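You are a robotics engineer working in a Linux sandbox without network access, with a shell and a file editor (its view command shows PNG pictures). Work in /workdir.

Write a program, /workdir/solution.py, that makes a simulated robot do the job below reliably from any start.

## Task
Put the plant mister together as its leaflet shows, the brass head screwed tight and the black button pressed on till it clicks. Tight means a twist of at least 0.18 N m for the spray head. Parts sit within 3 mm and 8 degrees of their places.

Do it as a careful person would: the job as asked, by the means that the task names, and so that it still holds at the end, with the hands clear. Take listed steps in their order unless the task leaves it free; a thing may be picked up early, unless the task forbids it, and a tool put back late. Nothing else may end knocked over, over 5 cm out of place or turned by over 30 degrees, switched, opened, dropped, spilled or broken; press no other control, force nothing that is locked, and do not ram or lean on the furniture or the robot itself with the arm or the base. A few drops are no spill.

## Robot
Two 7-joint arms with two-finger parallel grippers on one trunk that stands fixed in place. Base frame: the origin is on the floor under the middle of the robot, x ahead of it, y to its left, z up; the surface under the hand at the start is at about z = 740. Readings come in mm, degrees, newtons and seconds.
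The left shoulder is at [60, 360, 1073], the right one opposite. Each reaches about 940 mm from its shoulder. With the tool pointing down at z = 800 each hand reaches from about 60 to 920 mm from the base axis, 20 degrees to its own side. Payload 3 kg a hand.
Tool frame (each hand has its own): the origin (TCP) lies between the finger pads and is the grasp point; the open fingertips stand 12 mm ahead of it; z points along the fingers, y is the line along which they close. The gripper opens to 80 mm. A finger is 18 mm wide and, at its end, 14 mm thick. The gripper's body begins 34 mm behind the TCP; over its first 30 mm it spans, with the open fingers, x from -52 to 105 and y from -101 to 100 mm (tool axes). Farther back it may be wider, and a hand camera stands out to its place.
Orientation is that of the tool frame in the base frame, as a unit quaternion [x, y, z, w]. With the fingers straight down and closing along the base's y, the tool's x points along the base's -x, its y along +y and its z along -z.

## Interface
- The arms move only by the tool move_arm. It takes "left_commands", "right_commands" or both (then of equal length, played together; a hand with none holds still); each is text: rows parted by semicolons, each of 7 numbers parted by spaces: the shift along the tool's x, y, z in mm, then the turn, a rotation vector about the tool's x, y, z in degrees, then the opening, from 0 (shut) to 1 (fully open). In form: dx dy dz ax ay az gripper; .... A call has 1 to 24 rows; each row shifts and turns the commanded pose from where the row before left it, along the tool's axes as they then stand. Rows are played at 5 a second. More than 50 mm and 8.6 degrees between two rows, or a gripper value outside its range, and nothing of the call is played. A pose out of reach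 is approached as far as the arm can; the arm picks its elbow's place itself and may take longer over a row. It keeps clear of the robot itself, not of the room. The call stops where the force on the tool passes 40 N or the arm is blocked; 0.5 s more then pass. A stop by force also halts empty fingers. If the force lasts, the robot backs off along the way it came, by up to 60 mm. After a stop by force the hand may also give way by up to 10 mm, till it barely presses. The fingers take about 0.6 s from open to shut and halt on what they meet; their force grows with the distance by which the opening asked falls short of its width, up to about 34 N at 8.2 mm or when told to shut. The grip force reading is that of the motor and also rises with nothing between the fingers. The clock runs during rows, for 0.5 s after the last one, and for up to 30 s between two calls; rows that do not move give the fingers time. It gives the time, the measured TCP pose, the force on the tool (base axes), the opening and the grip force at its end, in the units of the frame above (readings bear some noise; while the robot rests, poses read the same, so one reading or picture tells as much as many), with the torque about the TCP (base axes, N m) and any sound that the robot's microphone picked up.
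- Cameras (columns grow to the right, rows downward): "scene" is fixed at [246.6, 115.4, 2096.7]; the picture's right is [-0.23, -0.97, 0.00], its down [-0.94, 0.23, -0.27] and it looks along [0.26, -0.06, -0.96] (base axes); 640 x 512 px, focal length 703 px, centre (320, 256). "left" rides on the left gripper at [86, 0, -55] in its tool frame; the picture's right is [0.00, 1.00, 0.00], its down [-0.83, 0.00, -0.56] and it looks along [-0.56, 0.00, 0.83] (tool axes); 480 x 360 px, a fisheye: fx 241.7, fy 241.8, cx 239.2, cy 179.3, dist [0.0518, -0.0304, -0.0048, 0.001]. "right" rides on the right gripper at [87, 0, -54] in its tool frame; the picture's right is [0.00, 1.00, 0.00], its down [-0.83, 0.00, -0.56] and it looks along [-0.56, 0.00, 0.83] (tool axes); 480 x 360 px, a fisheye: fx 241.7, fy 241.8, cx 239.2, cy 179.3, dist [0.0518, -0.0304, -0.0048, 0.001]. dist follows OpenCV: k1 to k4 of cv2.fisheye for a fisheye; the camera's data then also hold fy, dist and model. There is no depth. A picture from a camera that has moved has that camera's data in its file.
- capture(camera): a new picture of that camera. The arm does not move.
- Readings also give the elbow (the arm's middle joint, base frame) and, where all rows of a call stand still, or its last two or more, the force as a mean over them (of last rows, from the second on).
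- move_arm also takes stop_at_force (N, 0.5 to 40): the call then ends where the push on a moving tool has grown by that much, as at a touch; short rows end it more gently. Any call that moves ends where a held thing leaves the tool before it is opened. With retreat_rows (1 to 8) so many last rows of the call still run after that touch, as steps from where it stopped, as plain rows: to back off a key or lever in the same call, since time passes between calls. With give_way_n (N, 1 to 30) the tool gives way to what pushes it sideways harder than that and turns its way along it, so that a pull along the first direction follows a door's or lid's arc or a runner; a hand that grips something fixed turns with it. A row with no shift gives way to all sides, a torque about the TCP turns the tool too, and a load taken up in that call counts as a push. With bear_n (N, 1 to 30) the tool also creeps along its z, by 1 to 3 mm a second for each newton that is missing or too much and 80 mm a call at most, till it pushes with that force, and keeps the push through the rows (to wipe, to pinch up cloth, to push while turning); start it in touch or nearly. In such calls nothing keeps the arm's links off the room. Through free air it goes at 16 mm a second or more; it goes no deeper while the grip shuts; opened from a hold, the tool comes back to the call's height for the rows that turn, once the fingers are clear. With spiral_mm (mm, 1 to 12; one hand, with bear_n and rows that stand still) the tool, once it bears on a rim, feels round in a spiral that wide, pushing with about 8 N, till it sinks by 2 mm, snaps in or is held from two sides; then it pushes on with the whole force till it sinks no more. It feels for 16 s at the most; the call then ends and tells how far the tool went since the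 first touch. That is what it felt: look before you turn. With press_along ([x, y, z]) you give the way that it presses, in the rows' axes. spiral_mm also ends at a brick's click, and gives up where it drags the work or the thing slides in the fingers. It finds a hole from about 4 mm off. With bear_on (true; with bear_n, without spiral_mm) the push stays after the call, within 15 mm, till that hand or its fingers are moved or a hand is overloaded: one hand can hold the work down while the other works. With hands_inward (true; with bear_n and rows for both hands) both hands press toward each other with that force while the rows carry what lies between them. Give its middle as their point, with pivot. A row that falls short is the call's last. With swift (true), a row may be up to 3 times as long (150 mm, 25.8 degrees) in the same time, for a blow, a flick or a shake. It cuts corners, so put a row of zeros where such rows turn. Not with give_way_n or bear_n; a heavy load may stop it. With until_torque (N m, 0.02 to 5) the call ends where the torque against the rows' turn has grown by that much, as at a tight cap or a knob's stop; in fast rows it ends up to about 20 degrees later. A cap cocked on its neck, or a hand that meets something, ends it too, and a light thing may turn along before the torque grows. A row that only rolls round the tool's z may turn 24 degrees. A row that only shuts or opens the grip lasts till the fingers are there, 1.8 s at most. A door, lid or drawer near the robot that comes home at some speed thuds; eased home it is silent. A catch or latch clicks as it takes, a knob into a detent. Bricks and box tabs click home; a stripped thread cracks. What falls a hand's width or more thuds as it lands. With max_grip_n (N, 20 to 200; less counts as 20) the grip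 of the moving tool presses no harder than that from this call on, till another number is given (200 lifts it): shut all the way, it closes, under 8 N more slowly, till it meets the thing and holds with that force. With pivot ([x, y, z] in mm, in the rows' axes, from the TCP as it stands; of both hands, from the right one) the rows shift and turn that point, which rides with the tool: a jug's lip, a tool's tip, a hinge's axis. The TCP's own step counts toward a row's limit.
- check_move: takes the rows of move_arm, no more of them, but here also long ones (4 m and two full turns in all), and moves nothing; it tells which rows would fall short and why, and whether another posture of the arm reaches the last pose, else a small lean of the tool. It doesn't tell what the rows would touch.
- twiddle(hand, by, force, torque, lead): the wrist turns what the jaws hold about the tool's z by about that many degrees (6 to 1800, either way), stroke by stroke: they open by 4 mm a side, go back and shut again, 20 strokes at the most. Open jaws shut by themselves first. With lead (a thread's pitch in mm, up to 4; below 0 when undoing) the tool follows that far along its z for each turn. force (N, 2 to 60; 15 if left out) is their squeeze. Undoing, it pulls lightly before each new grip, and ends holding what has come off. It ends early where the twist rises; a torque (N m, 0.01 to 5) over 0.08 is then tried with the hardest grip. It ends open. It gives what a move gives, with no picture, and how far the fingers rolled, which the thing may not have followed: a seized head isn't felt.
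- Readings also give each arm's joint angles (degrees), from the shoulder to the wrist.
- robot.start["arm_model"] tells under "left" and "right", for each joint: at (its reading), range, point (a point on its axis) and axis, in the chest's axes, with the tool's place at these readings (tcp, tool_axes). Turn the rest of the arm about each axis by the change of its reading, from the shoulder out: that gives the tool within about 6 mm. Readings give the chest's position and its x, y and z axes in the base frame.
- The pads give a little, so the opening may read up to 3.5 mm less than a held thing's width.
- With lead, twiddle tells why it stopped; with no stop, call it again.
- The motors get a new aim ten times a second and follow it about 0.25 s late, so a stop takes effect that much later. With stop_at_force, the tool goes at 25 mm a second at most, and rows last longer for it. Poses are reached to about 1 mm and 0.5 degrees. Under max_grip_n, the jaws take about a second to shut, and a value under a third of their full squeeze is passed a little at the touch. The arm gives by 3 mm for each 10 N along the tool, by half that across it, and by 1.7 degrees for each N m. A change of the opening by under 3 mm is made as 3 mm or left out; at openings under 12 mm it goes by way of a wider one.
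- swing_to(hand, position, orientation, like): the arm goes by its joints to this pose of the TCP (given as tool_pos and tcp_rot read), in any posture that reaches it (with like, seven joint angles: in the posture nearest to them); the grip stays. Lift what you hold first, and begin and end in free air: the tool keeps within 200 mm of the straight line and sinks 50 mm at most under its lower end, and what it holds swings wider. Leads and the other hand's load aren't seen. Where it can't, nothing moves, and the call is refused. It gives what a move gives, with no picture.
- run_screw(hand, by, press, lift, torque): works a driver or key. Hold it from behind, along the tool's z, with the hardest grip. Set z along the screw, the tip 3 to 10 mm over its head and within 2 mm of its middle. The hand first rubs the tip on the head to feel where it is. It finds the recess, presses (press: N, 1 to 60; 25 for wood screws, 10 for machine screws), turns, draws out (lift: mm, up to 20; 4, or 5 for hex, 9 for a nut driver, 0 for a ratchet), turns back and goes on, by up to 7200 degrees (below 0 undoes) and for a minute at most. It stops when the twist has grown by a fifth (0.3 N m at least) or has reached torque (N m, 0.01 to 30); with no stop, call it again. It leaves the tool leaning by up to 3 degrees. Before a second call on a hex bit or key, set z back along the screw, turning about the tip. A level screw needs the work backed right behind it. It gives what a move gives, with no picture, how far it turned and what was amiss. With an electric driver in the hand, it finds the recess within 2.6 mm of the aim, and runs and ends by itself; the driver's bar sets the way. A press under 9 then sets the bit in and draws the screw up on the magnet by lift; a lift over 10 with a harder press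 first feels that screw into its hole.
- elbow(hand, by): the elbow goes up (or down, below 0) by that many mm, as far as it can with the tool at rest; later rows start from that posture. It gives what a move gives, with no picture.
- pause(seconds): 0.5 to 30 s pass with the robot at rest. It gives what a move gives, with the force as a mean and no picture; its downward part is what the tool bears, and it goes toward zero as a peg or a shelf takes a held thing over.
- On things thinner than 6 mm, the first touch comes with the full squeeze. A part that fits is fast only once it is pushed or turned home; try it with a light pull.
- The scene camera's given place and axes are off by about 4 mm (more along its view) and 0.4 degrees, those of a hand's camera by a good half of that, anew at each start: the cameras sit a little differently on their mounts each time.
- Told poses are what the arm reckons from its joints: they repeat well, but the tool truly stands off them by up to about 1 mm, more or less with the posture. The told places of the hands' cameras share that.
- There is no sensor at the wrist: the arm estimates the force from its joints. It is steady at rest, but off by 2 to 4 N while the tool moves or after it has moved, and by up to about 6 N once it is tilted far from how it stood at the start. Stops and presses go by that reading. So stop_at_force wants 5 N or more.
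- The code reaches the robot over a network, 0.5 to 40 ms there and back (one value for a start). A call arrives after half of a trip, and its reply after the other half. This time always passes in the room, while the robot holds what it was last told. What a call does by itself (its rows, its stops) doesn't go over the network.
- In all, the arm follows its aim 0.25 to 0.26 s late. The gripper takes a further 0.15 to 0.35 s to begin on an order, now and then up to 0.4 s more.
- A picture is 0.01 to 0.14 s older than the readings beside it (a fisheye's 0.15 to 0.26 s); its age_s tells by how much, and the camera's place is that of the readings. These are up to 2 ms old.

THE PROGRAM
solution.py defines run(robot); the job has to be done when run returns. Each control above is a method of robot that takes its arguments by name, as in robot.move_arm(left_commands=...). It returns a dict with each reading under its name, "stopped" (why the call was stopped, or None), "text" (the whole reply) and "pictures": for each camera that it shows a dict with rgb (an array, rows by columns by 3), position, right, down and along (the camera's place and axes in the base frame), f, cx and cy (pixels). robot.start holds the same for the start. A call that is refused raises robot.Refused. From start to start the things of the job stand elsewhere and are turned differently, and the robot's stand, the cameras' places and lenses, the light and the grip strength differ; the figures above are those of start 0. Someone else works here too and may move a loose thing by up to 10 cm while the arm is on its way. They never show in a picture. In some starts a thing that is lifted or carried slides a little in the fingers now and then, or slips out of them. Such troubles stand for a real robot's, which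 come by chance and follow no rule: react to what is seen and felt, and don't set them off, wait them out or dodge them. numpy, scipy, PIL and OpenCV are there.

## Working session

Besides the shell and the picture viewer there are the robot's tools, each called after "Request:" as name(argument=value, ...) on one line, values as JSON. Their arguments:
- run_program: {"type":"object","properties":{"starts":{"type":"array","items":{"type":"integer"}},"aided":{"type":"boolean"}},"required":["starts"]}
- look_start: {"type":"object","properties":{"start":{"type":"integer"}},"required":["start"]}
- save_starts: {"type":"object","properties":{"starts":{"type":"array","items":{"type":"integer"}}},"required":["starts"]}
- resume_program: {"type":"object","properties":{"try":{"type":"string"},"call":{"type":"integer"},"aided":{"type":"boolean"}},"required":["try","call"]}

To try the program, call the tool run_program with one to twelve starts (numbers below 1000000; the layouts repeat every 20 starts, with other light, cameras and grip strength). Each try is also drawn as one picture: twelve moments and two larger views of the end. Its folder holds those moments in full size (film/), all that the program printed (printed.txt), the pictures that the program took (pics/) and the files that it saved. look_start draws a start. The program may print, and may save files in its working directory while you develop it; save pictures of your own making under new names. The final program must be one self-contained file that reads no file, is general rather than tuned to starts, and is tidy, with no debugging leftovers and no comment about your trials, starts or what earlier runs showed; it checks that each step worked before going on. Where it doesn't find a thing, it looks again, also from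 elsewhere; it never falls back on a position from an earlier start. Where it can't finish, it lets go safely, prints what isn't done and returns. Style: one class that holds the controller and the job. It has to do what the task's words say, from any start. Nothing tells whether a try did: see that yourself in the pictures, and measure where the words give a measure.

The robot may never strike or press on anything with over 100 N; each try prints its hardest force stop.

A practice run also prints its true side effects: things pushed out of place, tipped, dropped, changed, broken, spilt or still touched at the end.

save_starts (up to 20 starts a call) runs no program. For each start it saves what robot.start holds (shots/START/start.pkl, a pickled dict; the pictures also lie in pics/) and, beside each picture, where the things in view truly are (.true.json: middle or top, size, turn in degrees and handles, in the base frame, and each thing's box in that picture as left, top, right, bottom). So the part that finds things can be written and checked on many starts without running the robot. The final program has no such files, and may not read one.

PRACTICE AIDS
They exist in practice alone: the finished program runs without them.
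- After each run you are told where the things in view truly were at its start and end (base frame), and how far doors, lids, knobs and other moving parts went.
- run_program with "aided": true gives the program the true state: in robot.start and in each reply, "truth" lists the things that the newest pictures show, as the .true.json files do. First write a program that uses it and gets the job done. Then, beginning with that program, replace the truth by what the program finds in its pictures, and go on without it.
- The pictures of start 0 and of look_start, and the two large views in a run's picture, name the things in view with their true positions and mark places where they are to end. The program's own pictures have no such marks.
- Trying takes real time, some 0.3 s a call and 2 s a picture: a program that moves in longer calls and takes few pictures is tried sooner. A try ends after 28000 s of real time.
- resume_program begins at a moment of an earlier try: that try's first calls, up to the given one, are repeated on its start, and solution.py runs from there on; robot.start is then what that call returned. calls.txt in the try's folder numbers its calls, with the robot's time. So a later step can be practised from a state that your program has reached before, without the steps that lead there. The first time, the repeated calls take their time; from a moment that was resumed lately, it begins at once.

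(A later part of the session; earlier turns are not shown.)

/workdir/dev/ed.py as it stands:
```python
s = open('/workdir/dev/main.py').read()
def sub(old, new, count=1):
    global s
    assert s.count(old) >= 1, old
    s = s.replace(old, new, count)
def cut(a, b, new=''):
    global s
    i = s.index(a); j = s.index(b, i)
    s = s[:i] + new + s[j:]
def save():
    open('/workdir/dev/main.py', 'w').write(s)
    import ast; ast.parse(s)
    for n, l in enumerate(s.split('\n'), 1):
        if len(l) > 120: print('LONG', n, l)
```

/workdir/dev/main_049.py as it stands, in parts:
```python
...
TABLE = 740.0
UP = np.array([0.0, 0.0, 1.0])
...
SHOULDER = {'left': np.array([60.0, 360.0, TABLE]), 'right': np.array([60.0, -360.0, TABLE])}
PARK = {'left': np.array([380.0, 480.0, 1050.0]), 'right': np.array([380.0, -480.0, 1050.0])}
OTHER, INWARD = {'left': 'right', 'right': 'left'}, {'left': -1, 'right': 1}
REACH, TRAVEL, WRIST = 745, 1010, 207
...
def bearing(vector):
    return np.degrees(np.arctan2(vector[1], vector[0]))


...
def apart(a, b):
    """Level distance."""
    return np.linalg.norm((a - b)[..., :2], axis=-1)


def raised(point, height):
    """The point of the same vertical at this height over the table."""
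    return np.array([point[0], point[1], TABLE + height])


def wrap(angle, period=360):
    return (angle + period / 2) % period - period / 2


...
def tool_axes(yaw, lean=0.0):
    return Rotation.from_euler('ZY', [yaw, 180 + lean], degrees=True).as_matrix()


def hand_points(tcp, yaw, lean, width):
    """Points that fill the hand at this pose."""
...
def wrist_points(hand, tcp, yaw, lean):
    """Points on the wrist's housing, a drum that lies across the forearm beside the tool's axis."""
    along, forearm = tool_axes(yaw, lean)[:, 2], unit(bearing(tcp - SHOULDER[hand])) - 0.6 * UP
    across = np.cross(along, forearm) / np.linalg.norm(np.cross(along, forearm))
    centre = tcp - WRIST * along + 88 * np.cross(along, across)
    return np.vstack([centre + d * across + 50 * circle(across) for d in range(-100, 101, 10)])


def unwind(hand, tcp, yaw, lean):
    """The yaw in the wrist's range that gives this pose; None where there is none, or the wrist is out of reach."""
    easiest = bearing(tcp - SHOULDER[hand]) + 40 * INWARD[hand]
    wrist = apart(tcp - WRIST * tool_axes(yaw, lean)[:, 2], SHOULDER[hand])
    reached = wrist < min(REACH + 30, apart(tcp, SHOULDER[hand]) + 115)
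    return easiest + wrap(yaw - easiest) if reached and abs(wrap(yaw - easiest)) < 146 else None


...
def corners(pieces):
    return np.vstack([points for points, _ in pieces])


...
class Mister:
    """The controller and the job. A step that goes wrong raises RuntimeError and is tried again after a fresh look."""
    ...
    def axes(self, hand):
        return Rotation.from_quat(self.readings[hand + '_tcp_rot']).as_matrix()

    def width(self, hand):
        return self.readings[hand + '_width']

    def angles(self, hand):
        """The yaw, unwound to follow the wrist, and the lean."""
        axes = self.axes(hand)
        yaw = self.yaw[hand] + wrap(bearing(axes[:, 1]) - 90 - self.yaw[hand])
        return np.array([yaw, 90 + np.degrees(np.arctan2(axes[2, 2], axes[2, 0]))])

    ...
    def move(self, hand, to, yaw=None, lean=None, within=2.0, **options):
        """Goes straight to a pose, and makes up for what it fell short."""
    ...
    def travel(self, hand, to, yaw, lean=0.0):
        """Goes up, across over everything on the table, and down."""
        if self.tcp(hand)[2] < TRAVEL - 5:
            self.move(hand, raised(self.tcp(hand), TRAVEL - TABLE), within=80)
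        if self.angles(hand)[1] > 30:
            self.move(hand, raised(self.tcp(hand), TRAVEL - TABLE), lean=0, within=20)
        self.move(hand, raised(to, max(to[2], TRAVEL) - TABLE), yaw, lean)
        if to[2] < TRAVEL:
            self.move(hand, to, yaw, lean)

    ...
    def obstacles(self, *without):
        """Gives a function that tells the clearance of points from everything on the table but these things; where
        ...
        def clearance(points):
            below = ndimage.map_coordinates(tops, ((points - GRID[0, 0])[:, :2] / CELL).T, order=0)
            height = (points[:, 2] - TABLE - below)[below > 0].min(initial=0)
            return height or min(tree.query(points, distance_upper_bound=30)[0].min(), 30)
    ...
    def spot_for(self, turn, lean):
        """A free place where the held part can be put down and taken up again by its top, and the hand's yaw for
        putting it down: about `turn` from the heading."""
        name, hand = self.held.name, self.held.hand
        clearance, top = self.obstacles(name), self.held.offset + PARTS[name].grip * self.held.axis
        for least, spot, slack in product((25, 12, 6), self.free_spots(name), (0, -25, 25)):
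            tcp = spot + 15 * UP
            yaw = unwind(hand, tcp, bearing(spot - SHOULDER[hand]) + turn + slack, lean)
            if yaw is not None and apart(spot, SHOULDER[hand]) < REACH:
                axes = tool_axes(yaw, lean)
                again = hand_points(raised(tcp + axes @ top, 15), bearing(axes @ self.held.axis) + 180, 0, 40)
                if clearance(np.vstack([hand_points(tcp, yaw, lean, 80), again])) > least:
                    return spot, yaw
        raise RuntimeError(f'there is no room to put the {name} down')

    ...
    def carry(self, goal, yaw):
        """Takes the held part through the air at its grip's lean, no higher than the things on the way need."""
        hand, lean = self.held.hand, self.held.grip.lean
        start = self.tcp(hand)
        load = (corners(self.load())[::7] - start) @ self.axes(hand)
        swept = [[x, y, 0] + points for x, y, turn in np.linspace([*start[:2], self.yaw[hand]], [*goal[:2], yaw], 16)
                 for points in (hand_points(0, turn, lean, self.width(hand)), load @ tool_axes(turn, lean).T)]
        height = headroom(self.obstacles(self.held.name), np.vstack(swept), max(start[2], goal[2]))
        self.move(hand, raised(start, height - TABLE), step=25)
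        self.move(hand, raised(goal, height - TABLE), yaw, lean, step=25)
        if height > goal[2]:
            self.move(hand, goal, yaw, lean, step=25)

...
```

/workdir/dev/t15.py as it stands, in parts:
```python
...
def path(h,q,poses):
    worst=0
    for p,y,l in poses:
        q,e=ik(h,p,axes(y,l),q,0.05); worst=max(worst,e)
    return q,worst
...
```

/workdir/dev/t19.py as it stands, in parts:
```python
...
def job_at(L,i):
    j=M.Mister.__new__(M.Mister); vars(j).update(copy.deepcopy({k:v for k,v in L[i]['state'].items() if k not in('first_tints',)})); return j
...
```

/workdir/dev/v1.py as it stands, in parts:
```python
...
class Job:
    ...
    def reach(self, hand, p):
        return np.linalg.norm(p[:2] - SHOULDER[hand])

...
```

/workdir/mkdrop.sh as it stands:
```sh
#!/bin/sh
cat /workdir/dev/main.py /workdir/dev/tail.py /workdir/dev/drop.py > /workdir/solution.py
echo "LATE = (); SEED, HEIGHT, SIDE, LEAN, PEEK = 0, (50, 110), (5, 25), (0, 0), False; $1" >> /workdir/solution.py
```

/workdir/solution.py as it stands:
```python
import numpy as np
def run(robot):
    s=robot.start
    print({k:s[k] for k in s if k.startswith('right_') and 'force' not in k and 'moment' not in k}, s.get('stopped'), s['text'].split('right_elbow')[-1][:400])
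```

View /workdir/runs/053_start107/film.png

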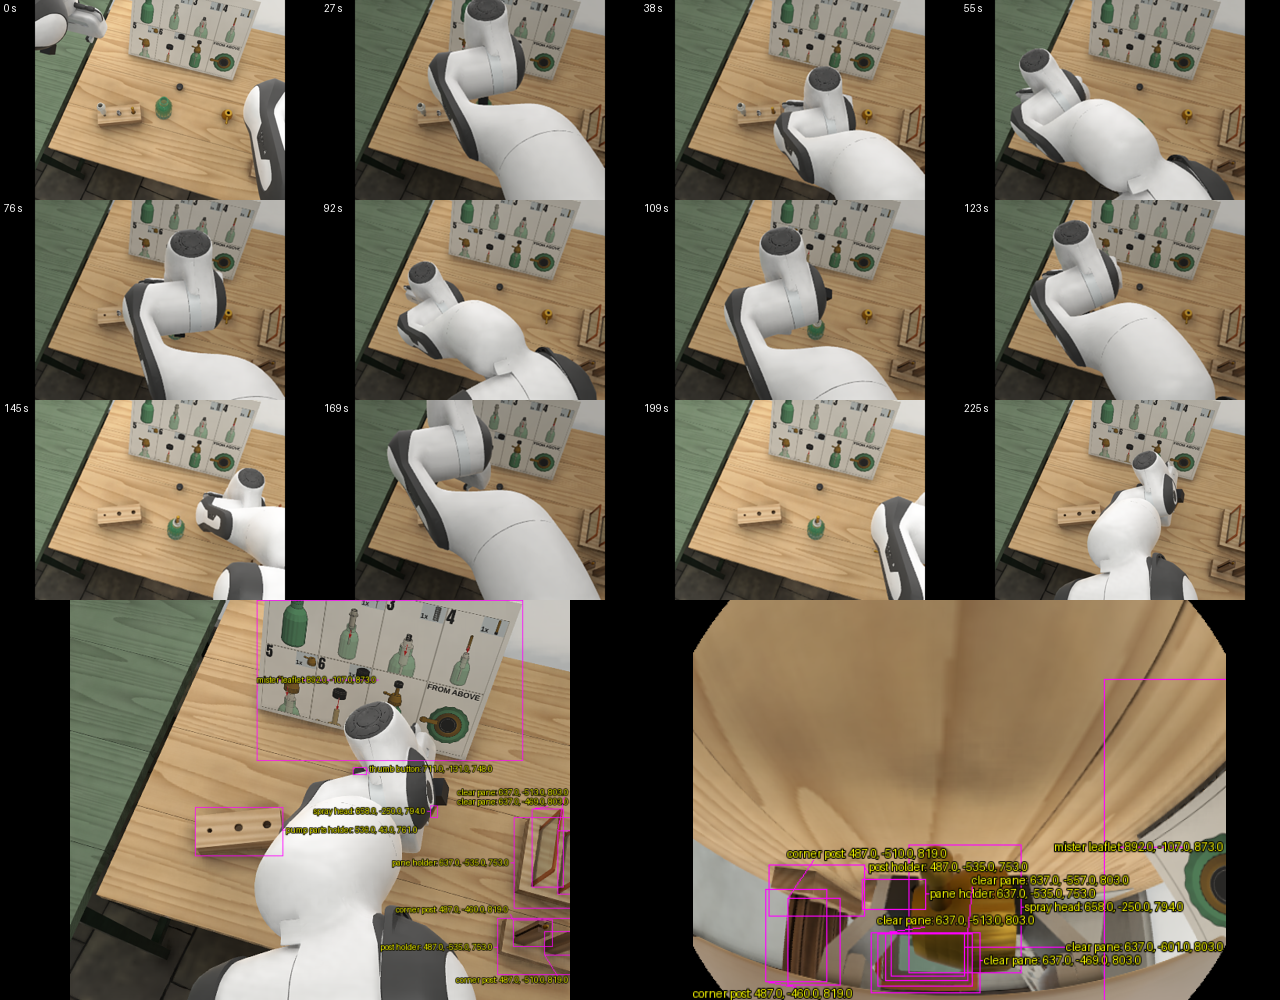

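```bash
cd /workdir; cp dev/main_049.py solution.py; cd dev; python3 - <<'E'
from ed import *
sub('''    """The yaw in the wrist's range that gives this pose; None where there is none, or the wrist is out of reach."""
    easiest = bearing(tcp - SHOULDER[hand]) + 40 * INWARD[hand]
    wrist = apart(tcp - WRIST * tool_axes(yaw, lean)[:, 2], SHOULDER[hand])
    reached = wrist < min(REACH + 30, apart(tcp, SHOULDER[hand]) + 115)
    return easiest + wrap(yaw - easiest) if reached and abs(wrap(yaw - easiest)) < 146 else None
''','''    """The yaw in the wrist's range that gives this pose; None where there is none, or where the wrist would be out of
    reach or too near the parked hand."""
    easiest = bearing(tcp - SHOULDER[hand]) + 40 * INWARD[hand]
    wrist = tcp - WRIST * tool_axes(yaw, lean)[:, 2]
    reached = apart(wrist, SHOULDER[hand]) < min(REACH + 30, apart(tcp, SHOULDER[hand]) + 115)
    if reached and apart(wrist, PARK[OTHER[hand]]) > 260 and abs(wrap(yaw - easiest)) < 146:
        return easiest + wrap(yaw - easiest)
    return None
''')
sub('''def unwind(hand''','''def arm_points(hand, tcp, yaw, lean, width):
    return np.vstack([hand_points(tcp, yaw, lean, width), wrist_points(hand, tcp, yaw, lean)])


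def unwind(hand''')
sub('''                again = hand_points(raised(tcp + axes @ top, 15), bearing(axes @ self.held.axis) + 180, 0, 40)
                if clearance(np.vstack([hand_points(tcp, yaw, lean, 80), again])) > least:
                    return spot, yaw
''','''                poses = [(tcp, yaw, lean, 80), (tcp + 25 * UP, yaw, self.held.grip.lean, self.held.width),
                         (raised(tcp + axes @ top, 15), bearing(axes @ self.held.axis) + 180, 0, 40)]
                if all(clearance(arm_points(hand, *pose)) > least for pose in poses):
                    return spot, yaw
''')
sub('''        swept = [[x, y, 0] + points for x, y, turn in np.linspace([*start[:2], self.yaw[hand]], [*goal[:2], yaw], 16)
                 for points in (hand_points(0, turn, lean, self.width(hand)), load @ tool_axes(turn, lean).T)]
''','''        swept = []
        for *tcp, turn in np.linspace([*start[:2], 0, self.yaw[hand]], [*goal[:2], 0, yaw], 16):
            swept += [arm_points(hand, np.array(tcp), turn, lean, self.width(hand)), tcp + load @ tool_axes(turn, lean).T]
''')
save()
E
cat t42.py; cat t19.py | head -30
```

```text
LONG 954             swept += [arm_points(hand, np.array(tcp), turn, lean, self.width(hand)), tcp + load @ tool_axes(turn, lean).T]
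from t19 import *
from t41 import wrist, am
import sys,glob,os,time
for r in sorted(sum([glob.glob(f'/workdir/runs/{p}_start*') for p in sys.argv[1:]],[])):
    L=load(r); out=[]
    for name in ("head","button"):
        idx=[i for i,e in enumerate(L) if e['held'] and e['held']['name']==name and not L[i-1]['held']]
        if not idx: continue
        i=idx[0]-3; j=job_at(L,i); h=L[idx[0]]['held']['hand']; old=L[idx[0]]['held']['grip']; j.tried=[]
        if not hasattr(j,'clutter') or name not in j.at: continue
        g=j.choose_grip(h,name); e=L[idx[0]-1]; t,R=tool(e,h); w,ax=wrist(e,h,am)
        err=np.linalg.norm(M.wrist_points(h,t,old.yaw,old.lean).mean(0)-w)
        out.append(f"{name[:2]} {old.yaw:.0f}/{old.room:.0f}>{g.yaw:.0f}/{g.lean}/{g.room:.0f}/w{j.obstacles(name)(M.wrist_points(h,j.at[name]+g.shift,g.yaw,g.lean)):.0f}")
    print(os.path.basename(r),' | '.join(out))
from t5 import *
import copy
def job_at(L,i):
    j=M.Mister.__new__(M.Mister); vars(j).update(copy.deepcopy({k:v for k,v in L[i]['state'].items() if k not in('first_tints',)})); return j
def views_at(L,C,i,n):
    allc=[k for k,e in enumerate(L) if e['kind']=='capture']; caps=[k for k in allc if k<=i][-n:]
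    V=[view(L,k,C)[0] for k in caps]
    if n==4:
        for v,k in zip(V,allc): v.before=view(L,k,C)[0].tints
    return V
def truth_at(L,i):
    T={}
    for e in L[:i+1]: T.update(e['truth'])
    return T
if __name__=='__main__':
  ims=[]
  for r,i,n,name in (('031_start1',48,4,'barrel'),('031_start1',183,4,'spring'),('031_start2',70,4,'barrel'),('031_start8',51,4,'barrel'),('031_start8',67,3,'barrel'),('031_start5',217,4,'spring')):
    L=load('/workdir/runs/'+r); C=cams(L); V=views_at(L,C,i,n); j=job_at(L,i); c=np.array(truth_at(L,i)[name]['centre'],float); p=M.PARTS[name]
    tb=M.chart(V); region=(M.ndimage.uniform_filter(tb.wood,31)>0.35)&(tb.leaflet<20) if n==4 else M.apart(M.GRID,c)<40
    A=M.unit(np.arange(0,360,22.5))+p.slope*M.UP
    P=M.search(V,name,region,0,(M.UP,-M.UP))+M.search(M.changes(V),name,region,0,A)
    print(r,i,name,' '.join(f"{q.score:.2f}@{M.apart(q.base+q.axis*p.length/2,c):.0f}/t{M.tilt(q.axis):.0f}" for q in sorted(P,key=lambda q:-q.score)[:7]))
    row=[cv2.resize(cv2.getRectSubPix(v.rgb,(130,130),tuple(float(x) for x in M.project(v,c[None])[0])),(170,170)) for v in V]
    ims.append(np.hstack(row))
  mont(ims,'/tmp/a.png',cols=2)
```

```bash
cd /workdir/dev; python3 - <<'E'
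from ed import *
sub('''        start = self.tcp(hand)
        load = (corners(self.load())[::7] - start) @ self.axes(hand)
        swept = []
        for *tcp, turn in np.linspace([*start[:2], 0, self.yaw[hand]], [*goal[:2], 0, yaw], 16):
            swept += [arm_points(hand, np.array(tcp), turn, lean, self.width(hand)), tcp + load @ tool_axes(turn, lean).T]
''','''        start, swept = self.tcp(hand), []
        load = (corners(self.load())[::7] - start) @ self.axes(hand)
        for tcp, turn in zip(np.linspace(start, goal, 16) * [1, 1, 0], np.linspace(self.yaw[hand], yaw, 16)):
            swept += [arm_points(hand, tcp, turn, lean, self.width(hand)), tcp + load @ tool_axes(turn, lean).T]
''')
sub('''        if self.tcp(hand)[2] < TRAVEL - 5:
            self.move(hand, raised(self.tcp(hand), TRAVEL - TABLE), within=80)
        if self.angles(hand)[1] > 30:
''','''        leaning = self.angles(hand)[1] > 30
        if self.tcp(hand)[2] < TRAVEL - 5:
            self.move(hand, raised(self.tcp(hand), TRAVEL - TABLE), within=160 if leaning else 80)
        if leaning:
''')
save()
E
cat > t43.py <<'E'
# old and new put-down spots, from logged states
from t19 import *
import sys,glob,os,time,importlib.util
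spec=importlib.util.spec_from_file_location('old','/workdir/dev/main_049.py'); O=importlib.util.module_from_spec(spec); spec.loader.exec_module(O)
n=0;same=0
for r in sorted(sum([glob.glob(f'/workdir/runs/{p}_start*') for p in sys.argv[1:]],[])):
    if not os.path.exists(r+'/log.pkl'): continue
    L=load(r)
    for i,e in enumerate(L):
        if 'lay_out' in e['tag'] and 'lay_out' not in L[i-1]['tag'] and e['held']:
            j=job_at(L,i)
            if not hasattr(j,'clutter') or j.clutter is None or not hasattr(j,'wood'): continue
            p=job_at(L,i-1); j.at,j.up=p.at,p.up
            o=O.Mister.__new__(O.Mister); vars(o).update(vars(j))
            name,hand,grip=j.held.name,j.held.hand,j.held.grip
            turn = M.SIDEWAYS * M.INWARD[hand] if grip.release > grip.lean else grip.yaw + 180 - M.bearing(j.up[name])
            res=[]
            for job in (o,j):
                t=time.time()
                try:
                    s,y=job.spot_for(turn,grip.release); c=j.obstacles(name)
                    res.append(f'({s[0]:.0f},{s[1]:.0f}) y{y:.0f} w{min(c(M.wrist_points(hand,s+15*M.UP,y,grip.release)),c(M.wrist_points(hand,s+40*M.UP,y,grip.lean))):.0f}')
                except RuntimeError as x: res.append('NONE')
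            n+=1
            if res[0]==res[1]: same+=1
            else: print(os.path.basename(r),i,name,hand,f'lean {grip.lean}>{grip.release:.0f} at {j.at[name][:2].round()}',*res,f'{time.time()-t:.1f}s')
print(n,same)
E
python3 t43.py '03[6-9]' '04[0-8]'
```

```text
040_start80 138 head right lean -30>52 at [514. -28.] (500,80) y175 w3 (500,140) y154 w27 0.8s
043_start1 279 button right lean -30>52 at [ 678. -184.] (680,-180) y121 w-8 (680,-160) y148 w29 0.6s
043_start1 308 button right lean -30>52 at [ 676. -180.] (680,-180) y121 w-8 (680,-160) y148 w29 0.6s
043_start18 323 button right lean -30>52 at [ 594. -230.] (600,-220) y120 w14 (600,-220) y145 w27 0.4s
043_start18 352 button right lean -30>52 at [ 591. -223.] (600,-220) y120 w14 (600,-220) y145 w27 0.4s
25 20
```

```bash
cd /workdir; ./mkdrop.sh "DROPS=['head']; HEIGHT=(60,130); SIDE=(10,60); LEAN=(-25,25); SEED=11; PEEK=False"; tail -1 solution.py
```

```text
LATE = (); SEED, HEIGHT, SIDE, LEAN, PEEK = 0, (50, 110), (5, 25), (0, 0), False; DROPS=['head']; HEIGHT=(60,130); SIDE=(10,60); LEAN=(-25,25); SEED=11; PEEK=False
```

Request:
run_program(starts=[7,0,1,2,3,4,5,6,8,9], aided=true)

```text
start 7: the program ran to its end; ended at 460 s after 306 calls; force stops 0; side effects: none; picture: runs/054_start7/film.png
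truly, at the start (base frame, mm): mister bottle middle [598.0, -101.0, 797.0], turned 15.0 degrees; pump barrel middle [519.0, 89.0, 807.0], turned -67.0 degrees; pump spring middle [536.0, 43.0, 788.0], turned -67.0 degrees; pump plunger middle [555.0, -3.0, 793.0], turned -67.0 degrees; spray head middle [640.0, -324.0, 756.0], turned 3.0 degrees; thumb button middle [711.0, -131.0, 748.0], turned -47.0 degrees; corner post middle [487.0, -460.0, 819.0], turned 0.0 degrees; corner post middle [487.0, -510.0, 819.0], turned -90.0 degrees; clear pane middle [637.0, -469.0, 803.0], turned 0.0 degrees; clear pane middle [637.0, -513.0, 803.0], turned 0.0 degrees; corner post middle [487.0, -560.0, 819.0], turned -90.0 degrees; clear pane middle [637.0, -557.0, 803.0], turned 0.0 degrees; post holder middle [487.0, -535.0, 753.0], turned -90.0 degrees; corner post middle [487.0, -610.0, 819.0], turned -180.0 degrees; pane holder middle [637.0, -535.0, 753.0], turned -90.0 degrees; clear pane middle [637.0, -601.0, 803.0], turned 0.0 degrees
truly, at the end (base frame, mm): mister bottle middle [537.0, -160.0, 797.0], turned 13.0 degrees; pump barrel middle [538.0, -160.0, 811.0], turned -77.0 degrees; pump plunger middle [538.0, -160.0, 881.0], turned -68.0 degrees; spray head middle [530.0, -168.0, 868.0], turned 47.0 degrees; thumb button middle [538.0, -160.0, 911.0], turned -47.0 degrees; corner post middle [487.0, -460.0, 819.0], turned 0.0 degrees; corner post middle [487.0, -510.0, 819.0], turned -90.0 degrees; corner post middle [487.0, -560.0, 819.0], turned -90.0 degrees; corner post middle [487.0, -610.0, 819.0], turned -180.0 degrees; post holder middle [487.0, -535.0, 753.0], turned -90.0 degrees; clear pane middle [637.0, -469.0, 803.0], turned 0.0 degrees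; clear pane middle [637.0, -513.0, 803.0], turned 0.0 degrees; clear pane middle [637.0, -557.0, 803.0], turned 0.0 degrees; clear pane middle [637.0, -601.0, 803.0], turned 0.0 degrees; pane holder middle [637.0, -535.0, 753.0], turned -90.0 degrees
Trying again: head dropped.
Trying again: the right hand was stopped: stopped in row 7 (right hand): the arm was blocked (forearm on something outside); the commanded pose is now the measured one.
The mister is put together.

start 0: the program ran to its end; ended at 352 s after 213 calls; force stops 0; side effects: none; picture: runs/054_start0/film.png
truly, at the start (base frame, mm): mister bottle middle [594.0, -36.0, 797.0], turned 178.0 degrees; pump barrel middle [649.0, 225.0, 807.0], turned -63.0 degrees; pump spring middle [669.0, 180.0, 788.0], turned -63.0 degrees; pump plunger middle [692.0, 136.0, 793.0], turned -63.0 degrees; spray head middle [522.0, -145.0, 756.0], turned 89.0 degrees; thumb button middle [753.0, 20.0, 748.0], turned -58.0 degrees; corner post middle [487.0, -310.0, 819.0], turned 0.0 degrees; corner post middle [487.0, -360.0, 819.0], turned -90.0 degrees; corner post middle [487.0, -410.0, 819.0], turned -90.0 degrees; clear pane middle [637.0, -319.0, 803.0], turned 0.0 degrees; clear pane middle [637.0, -363.0, 803.0], turned 0.0 degrees; corner post middle [487.0, -460.0, 819.0], turned 180.0 degrees; post holder middle [487.0, -385.0, 753.0], turned -90.0 degrees; clear pane middle [637.0, -407.0, 803.0], turned 0.0 degrees; clear pane middle [637.0, -451.0, 803.0], turned 0.0 degrees; pane holder middle [637.0, -385.0, 753.0], turned -90.0 degrees
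truly, at the end (base frame, mm): mister bottle middle [594.0, -36.0, 797.0], turned 178.0 degrees; pump plunger middle [594.0, -36.0, 881.0], turned -70.0 degrees; spray head middle [604.0, -33.0, 868.0], turned -166.0 degrees; thumb button middle [594.0, -36.0, 911.0], turned -63.0 degrees; corner post middle [487.0, -460.0, 819.0], turned 180.0 degrees; corner post middle [487.0, -410.0, 819.0], turned -90.0 degrees; corner post middle [487.0, -360.0, 819.0], turned -90.0 degrees; corner post middle [487.0, -310.0, 819.0], turned 0.0 degrees; post holder middle [487.0, -385.0, 753.0], turned -90.0 degrees; clear pane middle [637.0, -451.0, 803.0], turned 0.0 degrees; clear pane middle [637.0, -407.0, 803.0], turned 0.0 degrees; clear pane middle [637.0, -363.0, 803.0], turned 0.0 degrees; clear pane middle [637.0, -319.0, 803.0], turned 0.0 degrees; pane holder middle [637.0, -385.0, 753.0], turned -90.0 degrees
Trying again: head dropped.
The mister is put together.

start 1: the program ran to its end; ended at 444 s after 272 calls; force stops 0; side effects: none; picture: runs/054_start1/film.png
truly, at the start (base frame, mm): mister bottle middle [600.0, 149.0, 797.0], turned -120.0 degrees; pump barrel middle [724.0, 272.0, 807.0], turned -70.0 degrees; pump spring middle [739.0, 225.0, 788.0], turned -70.0 degrees; pump plunger middle [756.0, 178.0, 793.0], turned -70.0 degrees; spray head middle [722.0, -47.0, 756.0], turned -161.0 degrees; thumb button middle [789.0, -202.0, 748.0], turned -87.0 degrees; corner post middle [587.0, -360.0, 819.0], turned 0.0 degrees; pump parts holder middle [739.0, 225.0, 761.0], turned -70.0 degrees; corner post middle [587.0, -410.0, 819.0], turned -90.0 degrees
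truly, at the end (base frame, mm): mister bottle middle [600.0, 149.0, 797.0], turned -120.0 degrees; pump plunger middle [600.0, 150.0, 881.0], turned -74.0 degrees; spray head middle [589.0, 152.0, 868.0], turned -15.0 degrees; thumb button middle [600.0, 150.0, 911.0], turned -69.0 degrees; corner post middle [587.0, -460.0, 819.0], turned -90.0 degrees; corner post middle [587.0, -510.0, 819.0], turned 180.0 degrees; corner post middle [587.0, -410.0, 819.0], turned -90.0 degrees; corner post middle [587.0, -360.0, 819.0], turned 0.0 degrees; post holder middle [587.0, -435.0, 753.0], turned -90.0 degrees; clear pane middle [737.0, -501.0, 803.0], turned 0.0 degrees; clear pane middle [737.0, -457.0, 803.0], turned 0.0 degrees; clear pane middle [737.0, -413.0, 803.0], turned 0.0 degrees; clear pane middle [737.0, -369.0, 803.0], turned 0.0 degrees
Trying again: head dropped.
The mister is put together.

start 2: the program ran to its end; ended at 514 s after 335 calls; force stops 0; side effects: none; picture: runs/054_start2/film.png
truly, at the start (base frame, mm): mister bottle middle [626.0, -205.0, 797.0], turned -109.0 degrees; pump barrel middle [649.0, -22.0, 807.0], turned -86.0 degrees; pump spring middle [651.0, -71.0, 788.0], turned -86.0 degrees; pump plunger middle [654.0, -121.0, 793.0], turned -86.0 degrees; spray head middle [550.0, -299.0, 756.0], turned 178.0 degrees; thumb button middle [561.0, -68.0, 748.0], turned 161.0 degrees; corner post middle [487.0, -510.0, 819.0], turned 0.0 degrees; corner post middle [487.0, -560.0, 819.0], turned -90.0 degrees; pump parts holder middle [651.0, -71.0, 761.0], turned -86.0 degrees; corner post middle [487.0, -610.0, 819.0], turned -90.0 degrees; clear pane middle [637.0, -519.0, 803.0], turned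 0.0 degrees; post holder middle [487.0, -585.0, 753.0], turned -90.0 degrees; corner post middle [487.0, -660.0, 819.0], turned -180.0 degrees; clear pane middle [637.0, -563.0, 803.0], turned 0.0 degrees; clear pane middle [637.0, -607.0, 803.0], turned 0.0 degrees; pane holder middle [637.0, -585.0, 753.0], turned -90.0 degrees
truly, at the end (base frame, mm): mister bottle middle [499.0, -180.0, 797.0], turned -104.0 degrees; pump barrel middle [499.0, -180.0, 811.0], turned -89.0 degrees; pump plunger middle [500.0, -181.0, 881.0], turned -85.0 degrees; spray head middle [510.0, -179.0, 868.0], turned -173.0 degrees; thumb button middle [500.0, -181.0, 911.0], turned 170.0 degrees; corner post middle [487.0, -510.0, 819.0], turned 0.0 degrees; corner post middle [487.0, -560.0, 819.0], turned -90.0 degrees; corner post middle [487.0, -610.0, 819.0], turned -90.0 degrees; corner post middle [487.0, -660.0, 819.0], turned -180.0 degrees; post holder middle [487.0, -585.0, 753.0], turned -90.0 degrees; clear pane middle [637.0, -519.0, 803.0], turned 0.0 degrees; clear pane middle [637.0, -563.0, 803.0], turned 0.0 degrees; clear pane middle [637.0, -607.0, 803.0], turned 0.0 degrees; clear pane middle [637.0, -651.0, 803.0], turned 0.0 degrees; pane holder middle [637.0, -585.0, 753.0], turned -90.0 degrees
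Trying again: head dropped.
Trying again: the right hand fell 215 mm short.
Trying again: the right hand fell 175 mm short.
The mister is put together.

start 3: the program ran to its end; ended at 446 s after 277 calls; force stops 0; side effects: none; picture: runs/054_start3/film.png
truly, at the start (base frame, mm): mister bottle middle [487.0, 132.0, 797.0], turned 14.0 degrees; pump barrel middle [667.0, 137.0, 807.0], turned -105.0 degrees; pump spring middle [653.0, 89.0, 788.0], turned -105.0 degrees; pump plunger middle [640.0, 41.0, 793.0], turned -105.0 degrees; spray head middle [691.0, -55.0, 756.0], turned -86.0 degrees; thumb button middle [650.0, -134.0, 748.0], turned 70.0 degrees; corner post middle [537.0, -360.0, 819.0], turned 0.0 degrees; corner post middle [537.0, -410.0, 819.0], turned -90.0 degrees; clear pane middle [687.0, -369.0, 803.0], turned 0.0 degrees; corner post middle [537.0, -460.0, 819.0], turned -90.0 degrees; pump parts holder middle [653.0, 89.0, 761.0], turned -105.0 degrees; clear pane middle [687.0, -413.0, 803.0], turned 0.0 degrees; post holder middle [537.0, -435.0, 753.0], turned -90.0 degrees; corner post middle [537.0, -510.0, 819.0], turned 180.0 degrees; clear pane middle [687.0, -457.0, 803.0], turned 0.0 degrees; pane holder middle [687.0, -435.0, 753.0], turned -90.0 degrees
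truly, at the end (base frame, mm): mister bottle middle [487.0, 132.0, 797.0], turned 14.0 degrees; pump plunger middle [487.0, 133.0, 881.0], turned -106.0 degrees; spray head middle [498.0, 130.0, 868.0], turned 168.0 degrees; thumb button middle [487.0, 133.0, 911.0], turned 94.0 degrees; corner post middle [537.0, -460.0, 819.0], turned -90.0 degrees; corner post middle [537.0, -510.0, 819.0], turned 180.0 degrees; corner post middle [537.0, -410.0, 819.0], turned -90.0 degrees; corner post middle [537.0, -360.0, 819.0], turned 0.0 degrees; post holder middle [537.0, -435.0, 753.0], turned -90.0 degrees; clear pane middle [687.0, -501.0, 803.0], turned 0.0 degrees; clear pane middle [687.0, -457.0, 803.0], turned 0.0 degrees; clear pane middle [687.0, -413.0, 803.0], turned 0.0 degrees; clear pane middle [687.0, -369.0, 803.0], turned 0.0 degrees; pane holder middle [687.0, -435.0, 753.0], turned -90.0 degrees
Trying again: head dropped.
Trying again: the head is not where it seemed to be.
The mister is put together.

start 4: the program ran to its end; ended at 546 s after 337 calls; force stops 0; side effects: none; picture: runs/054_start4/film.png
truly, at the start (base frame, mm): mister bottle middle [685.0, 141.0, 797.0], turned -60.0 degrees; pump barrel middle [646.0, 41.0, 807.0], turned -108.0 degrees; pump spring middle [629.0, -5.0, 788.0], turned -108.0 degrees; pump plunger middle [614.0, -53.0, 793.0], turned -108.0 degrees; spray head middle [668.0, -158.0, 756.0], turned 61.0 degrees; thumb button middle [447.0, -66.0, 748.0], turned 96.0 degrees; pump parts holder middle [629.0, -5.0, 761.0], turned -108.0 degrees; corner post middle [487.0, -460.0, 819.0], turned 0.0 degrees; clear pane middle [637.0, -469.0, 803.0], turned 0.0 degrees; mister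 leaflet middle [886.0, -29.0, 873.0], turned -92.0 degrees; corner post middle [487.0, -510.0, 819.0], turned -90.0 degrees; clear pane middle [637.0, -513.0, 803.0], turned 0.0 degrees
truly, at the end (base frame, mm): mister bottle middle [560.0, 160.0, 797.0], turned -80.0 degrees; pump plunger middle [561.0, 160.0, 881.0], turned -102.0 degrees; spray head middle [571.0, 164.0, 868.0], turned -159.0 degrees; thumb button middle [561.0, 160.0, 911.0], turned 110.0 degrees; corner post middle [487.0, -460.0, 819.0], turned 0.0 degrees; corner post middle [487.0, -510.0, 819.0], turned -90.0 degrees; corner post middle [487.0, -560.0, 819.0], turned -90.0 degrees; corner post middle [487.0, -610.0, 819.0], turned -180.0 degrees; post holder middle [487.0, -535.0, 753.0], turned -90.0 degrees; clear pane middle [637.0, -469.0, 803.0], turned 0.0 degrees; clear pane middle [637.0, -513.0, 803.0], turned 0.0 degrees; clear pane middle [637.0, -557.0, 803.0], turned 0.0 degrees; clear pane middle [637.0, -601.0, 803.0], turned 0.0 degrees; pane holder middle [637.0, -535.0, 753.0], turned -90.0 degrees
Trying again: head dropped.
Trying again: the fingers shut to 19 mm on the head.
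Trying again: the fingers shut to 19 mm on the head.
The mister is put together.

start 5: the program ran to its end; ended at 708 s after 314 calls; force stops 0; side effects: none; picture: runs/054_start5/film.png
truly, at the start (base frame, mm): mister bottle middle [473.0, 183.0, 797.0], turned -9.0 degrees; pump barrel middle [639.0, 121.0, 807.0], turned -86.0 degrees; pump spring middle [641.0, 72.0, 788.0], turned -86.0 degrees; pump plunger middle [645.0, 22.0, 793.0], turned -86.0 degrees; spray head middle [484.0, 13.0, 756.0], turned 171.0 degrees; thumb button middle [558.0, -37.0, 748.0], turned 146.0 degrees; pump parts holder middle [641.0, 72.0, 761.0], turned -86.0 degrees; corner post middle [487.0, -360.0, 819.0], turned 0.0 degrees; clear pane middle [637.0, -369.0, 803.0], turned 0.0 degrees; corner post middle [487.0, -410.0, 819.0], turned -90.0 degrees; clear pane middle [637.0, -413.0, 803.0], turned 0.0 degrees; mister leaflet middle [892.0, 45.0, 873.0], turned -79.0 degrees; corner post middle [487.0, -460.0, 819.0], turned -90.0 degrees; clear pane middle [637.0, -457.0, 803.0], turned 0.0 degrees
truly, at the end (base frame, mm): mister bottle middle [498.0, 179.0, 797.0], turned -9.0 degrees; pump barrel middle [498.0, 179.0, 811.0], turned -86.0 degrees; pump plunger middle [498.0, 180.0, 881.0], turned -83.0 degrees; spray head middle [556.0, -26.0, 758.0], turned 165.0 degrees; thumb button middle [547.0, -21.0, 748.0], turned 152.0 degrees; corner post middle [487.0, -460.0, 819.0], turned -90.0 degrees; corner post middle [487.0, -510.0, 819.0], turned -180.0 degrees; corner post middle [487.0, -410.0, 819.0], turned -90.0 degrees; corner post middle [487.0, -360.0, 819.0], turned 0.0 degrees; post holder middle [487.0, -435.0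, 753.0], turned -90.0 degrees; clear pane middle [637.0, -501.0, 803.0], turned 0.0 degrees; clear pane middle [637.0, -457.0, 803.0], turned 0.0 degrees; clear pane middle [637.0, -413.0, 803.0], turned 0.0 degrees; clear pane middle [637.0, -369.0, 803.0], turned 0.0 degrees; pane holder middle [637.0, -435.0, 753.0], turned -90.0 degrees
Trying again: head dropped.
Trying again: the left hand was stopped: stopped in row 17 (left hand): the held thing left the tool; the commanded pose is now the measured one.
Trying again: the button is nowhere to be seen.
Trying again: the button is nowhere to be seen.
Stopped: the button is nowhere to be seen. Not done: the head put on, the head screwed tight, the button clicked on.

start 6: the program ran to its end; ended at 386 s after 243 calls; force stops 0; side effects: none; picture: runs/054_start6/film.png
truly, at the start (base frame, mm): mister bottle middle [500.0, -18.0, 797.0], turned 111.0 degrees; pump barrel middle [648.0, 117.0, 807.0], turned -113.0 degrees; pump spring middle [628.0, 72.0, 788.0], turned -113.0 degrees; pump plunger middle [608.0, 26.0, 793.0], turned -113.0 degrees; spray head middle [534.0, -124.0, 756.0], turned -167.0 degrees; thumb button middle [593.0, -258.0, 748.0], turned 31.0 degrees; clear pane middle [637.0, -469.0, 803.0], turned 0.0 degrees; corner post middle [487.0, -460.0, 819.0], turned 0.0 degrees; pump parts holder middle [628.0, 72.0, 761.0], turned -113.0 degrees; clear pane middle [637.0, -513.0, 803.0], turned 0.0 degrees; corner post middle [487.0, -510.0, 819.0], turned -90.0 degrees; mister leaflet middle [896.0, -92.0, 873.0], turned -82.0 degrees; clear pane middle [637.0, -557.0, 803.0], turned 0.0 degrees; corner post middle [487.0, -560.0, 819.0], turned -90.0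 degrees; pane holder middle [637.0, -535.0, 753.0], turned -90.0 degrees; clear pane middle [637.0, -601.0, 803.0], turned 0.0 degrees
truly, at the end (base frame, mm): mister bottle middle [500.0, -17.0, 797.0], turned 111.0 degrees; pump barrel middle [500.0, -17.0, 811.0], turned -127.0 degrees; pump plunger middle [500.0, -17.0, 881.0], turned -119.0 degrees; spray head middle [511.0, -14.0, 868.0], turned -161.0 degrees; thumb button middle [500.0, -17.0, 911.0], turned 43.0 degrees; corner post middle [487.0, -460.0, 819.0], turned 0.0 degrees; corner post middle [487.0, -510.0, 819.0], turned -90.0 degrees; corner post middle [487.0, -560.0, 819.0], turned -90.0 degrees; corner post middle [487.0, -610.0, 819.0], turned -180.0 degrees; post holder middle [487.0, -535.0, 753.0], turned -90.0 degrees; clear pane middle [637.0, -469.0, 803.0], turned 0.0 degrees; clear pane middle [637.0, -513.0, 803.0], turned 0.0 degrees; clear pane middle [637.0, -557.0, 803.0], turned 0.0 degrees; clear pane middle [637.0, -601.0, 803.0], turned 0.0 degrees; pane holder middle [637.0, -535.0, 753.0], turned -90.0 degrees
Trying again: head dropped.
The mister is put together.

start 8: the program ran to its end; ended at 314 s after 205 calls; force stops 0; side effects: none; picture: runs/054_start8/film.png
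truly, at the start (base frame, mm): mister bottle middle [668.0, 62.0, 797.0], turned -125.0 degrees; pump barrel middle [741.0, 259.0, 807.0], turned -105.0 degrees; pump spring middle [727.0, 212.0, 788.0], turned -105.0 degrees; pump plunger middle [714.0, 164.0, 793.0], turned -105.0 degrees; spray head middle [531.0, -107.0, 756.0], turned -113.0 degrees; thumb button middle [577.0, -3.0, 748.0], turned -99.0 degrees; corner post middle [587.0, -360.0, 819.0], turned 0.0 degrees; corner post middle [587.0, -410.0, 819.0], turned -90.0 degrees; clear pane middle [737.0, -369.0, 803.0], turned 0.0 degrees; pump parts holder middle [727.0, 212.0, 761.0], turned -105.0 degrees; clear pane middle [737.0, -413.0, 803.0], turned 0.0 degrees; corner post middle [587.0, -460.0, 819.0], turned -90.0 degrees; post holder middle [587.0, -435.0, 753.0], turned -90.0 degrees; clear pane middle [737.0, -457.0, 803.0], turned 0.0 degrees; corner post middle [587.0, -510.0, 819.0], turned -180.0 degrees; pane holder middle [737.0, -435.0, 753.0], turned -90.0 degrees
truly, at the end (base frame, mm): mister bottle middle [668.0, 62.0, 797.0], turned -125.0 degrees; pump plunger middle [669.0, 62.0, 881.0], turned -126.0 degrees; spray head middle [658.0, 59.0, 868.0], turned 19.0 degrees; thumb button middle [669.0, 62.0, 911.0], turned -101.0 degrees; corner post middle [587.0, -460.0, 819.0], turned -90.0 degrees; corner post middle [587.0, -510.0, 819.0], turned -180.0 degrees; corner post middle [587.0, -410.0, 819.0], turned -90.0 degrees; corner post middle [587.0, -360.0, 819.0], turned 0.0 degrees; post holder middle [587.0, -435.0, 753.0], turned -90.0 degrees; clear pane middle [737.0, -501.0, 803.0], turned 0.0 degrees; clear pane middle [737.0, -457.0, 803.0], turned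 0.0 degrees; clear pane middle [737.0, -413.0, 803.0], turned 0.0 degrees; clear pane middle [737.0, -369.0, 803.0], turned 0.0 degrees
Trying again: head dropped.
The mister is put together.

start 9: the program ran to its end; ended at 326 s after 221 calls; force stops 0; side effects: none; picture: runs/054_start9/film.png
truly, at the start (base frame, mm): mister bottle middle [654.0, -205.0, 797.0], turned -36.0 degrees; pump barrel middle [507.0, 82.0, 807.0], turned -114.0 degrees; pump spring middle [486.0, 37.0, 788.0], turned -114.0 degrees; pump plunger middle [466.0, -8.0, 793.0], turned -114.0 degrees; spray head middle [594.0, -298.0, 756.0], turned -28.0 degrees; thumb button middle [614.0, 7.0, 748.0], turned -119.0 degrees; corner post middle [487.0, -460.0, 819.0], turned 0.0 degrees; corner post middle [487.0, -510.0, 819.0], turned -90.0 degrees; corner post middle [487.0, -560.0, 819.0], turned -90.0 degrees; clear pane middle [637.0, -469.0, 803.0], turned 0.0 degrees; clear pane middle [637.0, -513.0, 803.0], turned 0.0 degrees; corner post middle [487.0, -610.0, 819.0], turned -180.0 degrees; clear pane middle [637.0, -557.0, 803.0], turned 0.0 degrees; clear pane middle [637.0, -601.0, 803.0], turned 0.0 degrees; post holder middle [487.0, -535.0, 753.0], turned -90.0 degrees; pane holder middle [637.0, -535.0, 753.0], turned -90.0 degrees
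truly, at the end (base frame, mm): mister bottle middle [579.0, -140.0, 797.0], turned -28.0 degrees; pump barrel middle [579.0, -140.0, 811.0], turned -123.0 degrees; pump plunger middle [580.0, -140.0, 881.0], turned -123.0 degrees; spray head middle [568.0, -142.0, 868.0], turned 10.0 degrees; thumb button middle [579.0, -140.0, 911.0], turned 131.0 degrees; corner post middle [487.0, -460.0, 819.0], turned 0.0 degrees; corner post middle [487.0, -510.0, 819.0], turned -90.0 degrees; corner post middle [487.0, -560.0, 819.0], turned -90.0 degrees; corner post middle [487.0, -610.0, 819.0], turned -180.0 degrees; post holder middle [487.0, -535.0, 753.0], turned -90.0 degrees; clear pane middle [637.0, -469.0, 803.0], turned 0.0 degrees; clear pane middle [637.0, -513.0, 803.0], turned 0.0 degrees; clear pane middle [637.0, -557.0, 803.0], turned 0.0 degrees; clear pane middle [637.0, -601.0, 803.0], turned 0.0 degrees; pane holder middle [637.0, -535.0, 753.0], turned -90.0 degrees
Trying again: head dropped.
The mister is put together.
```

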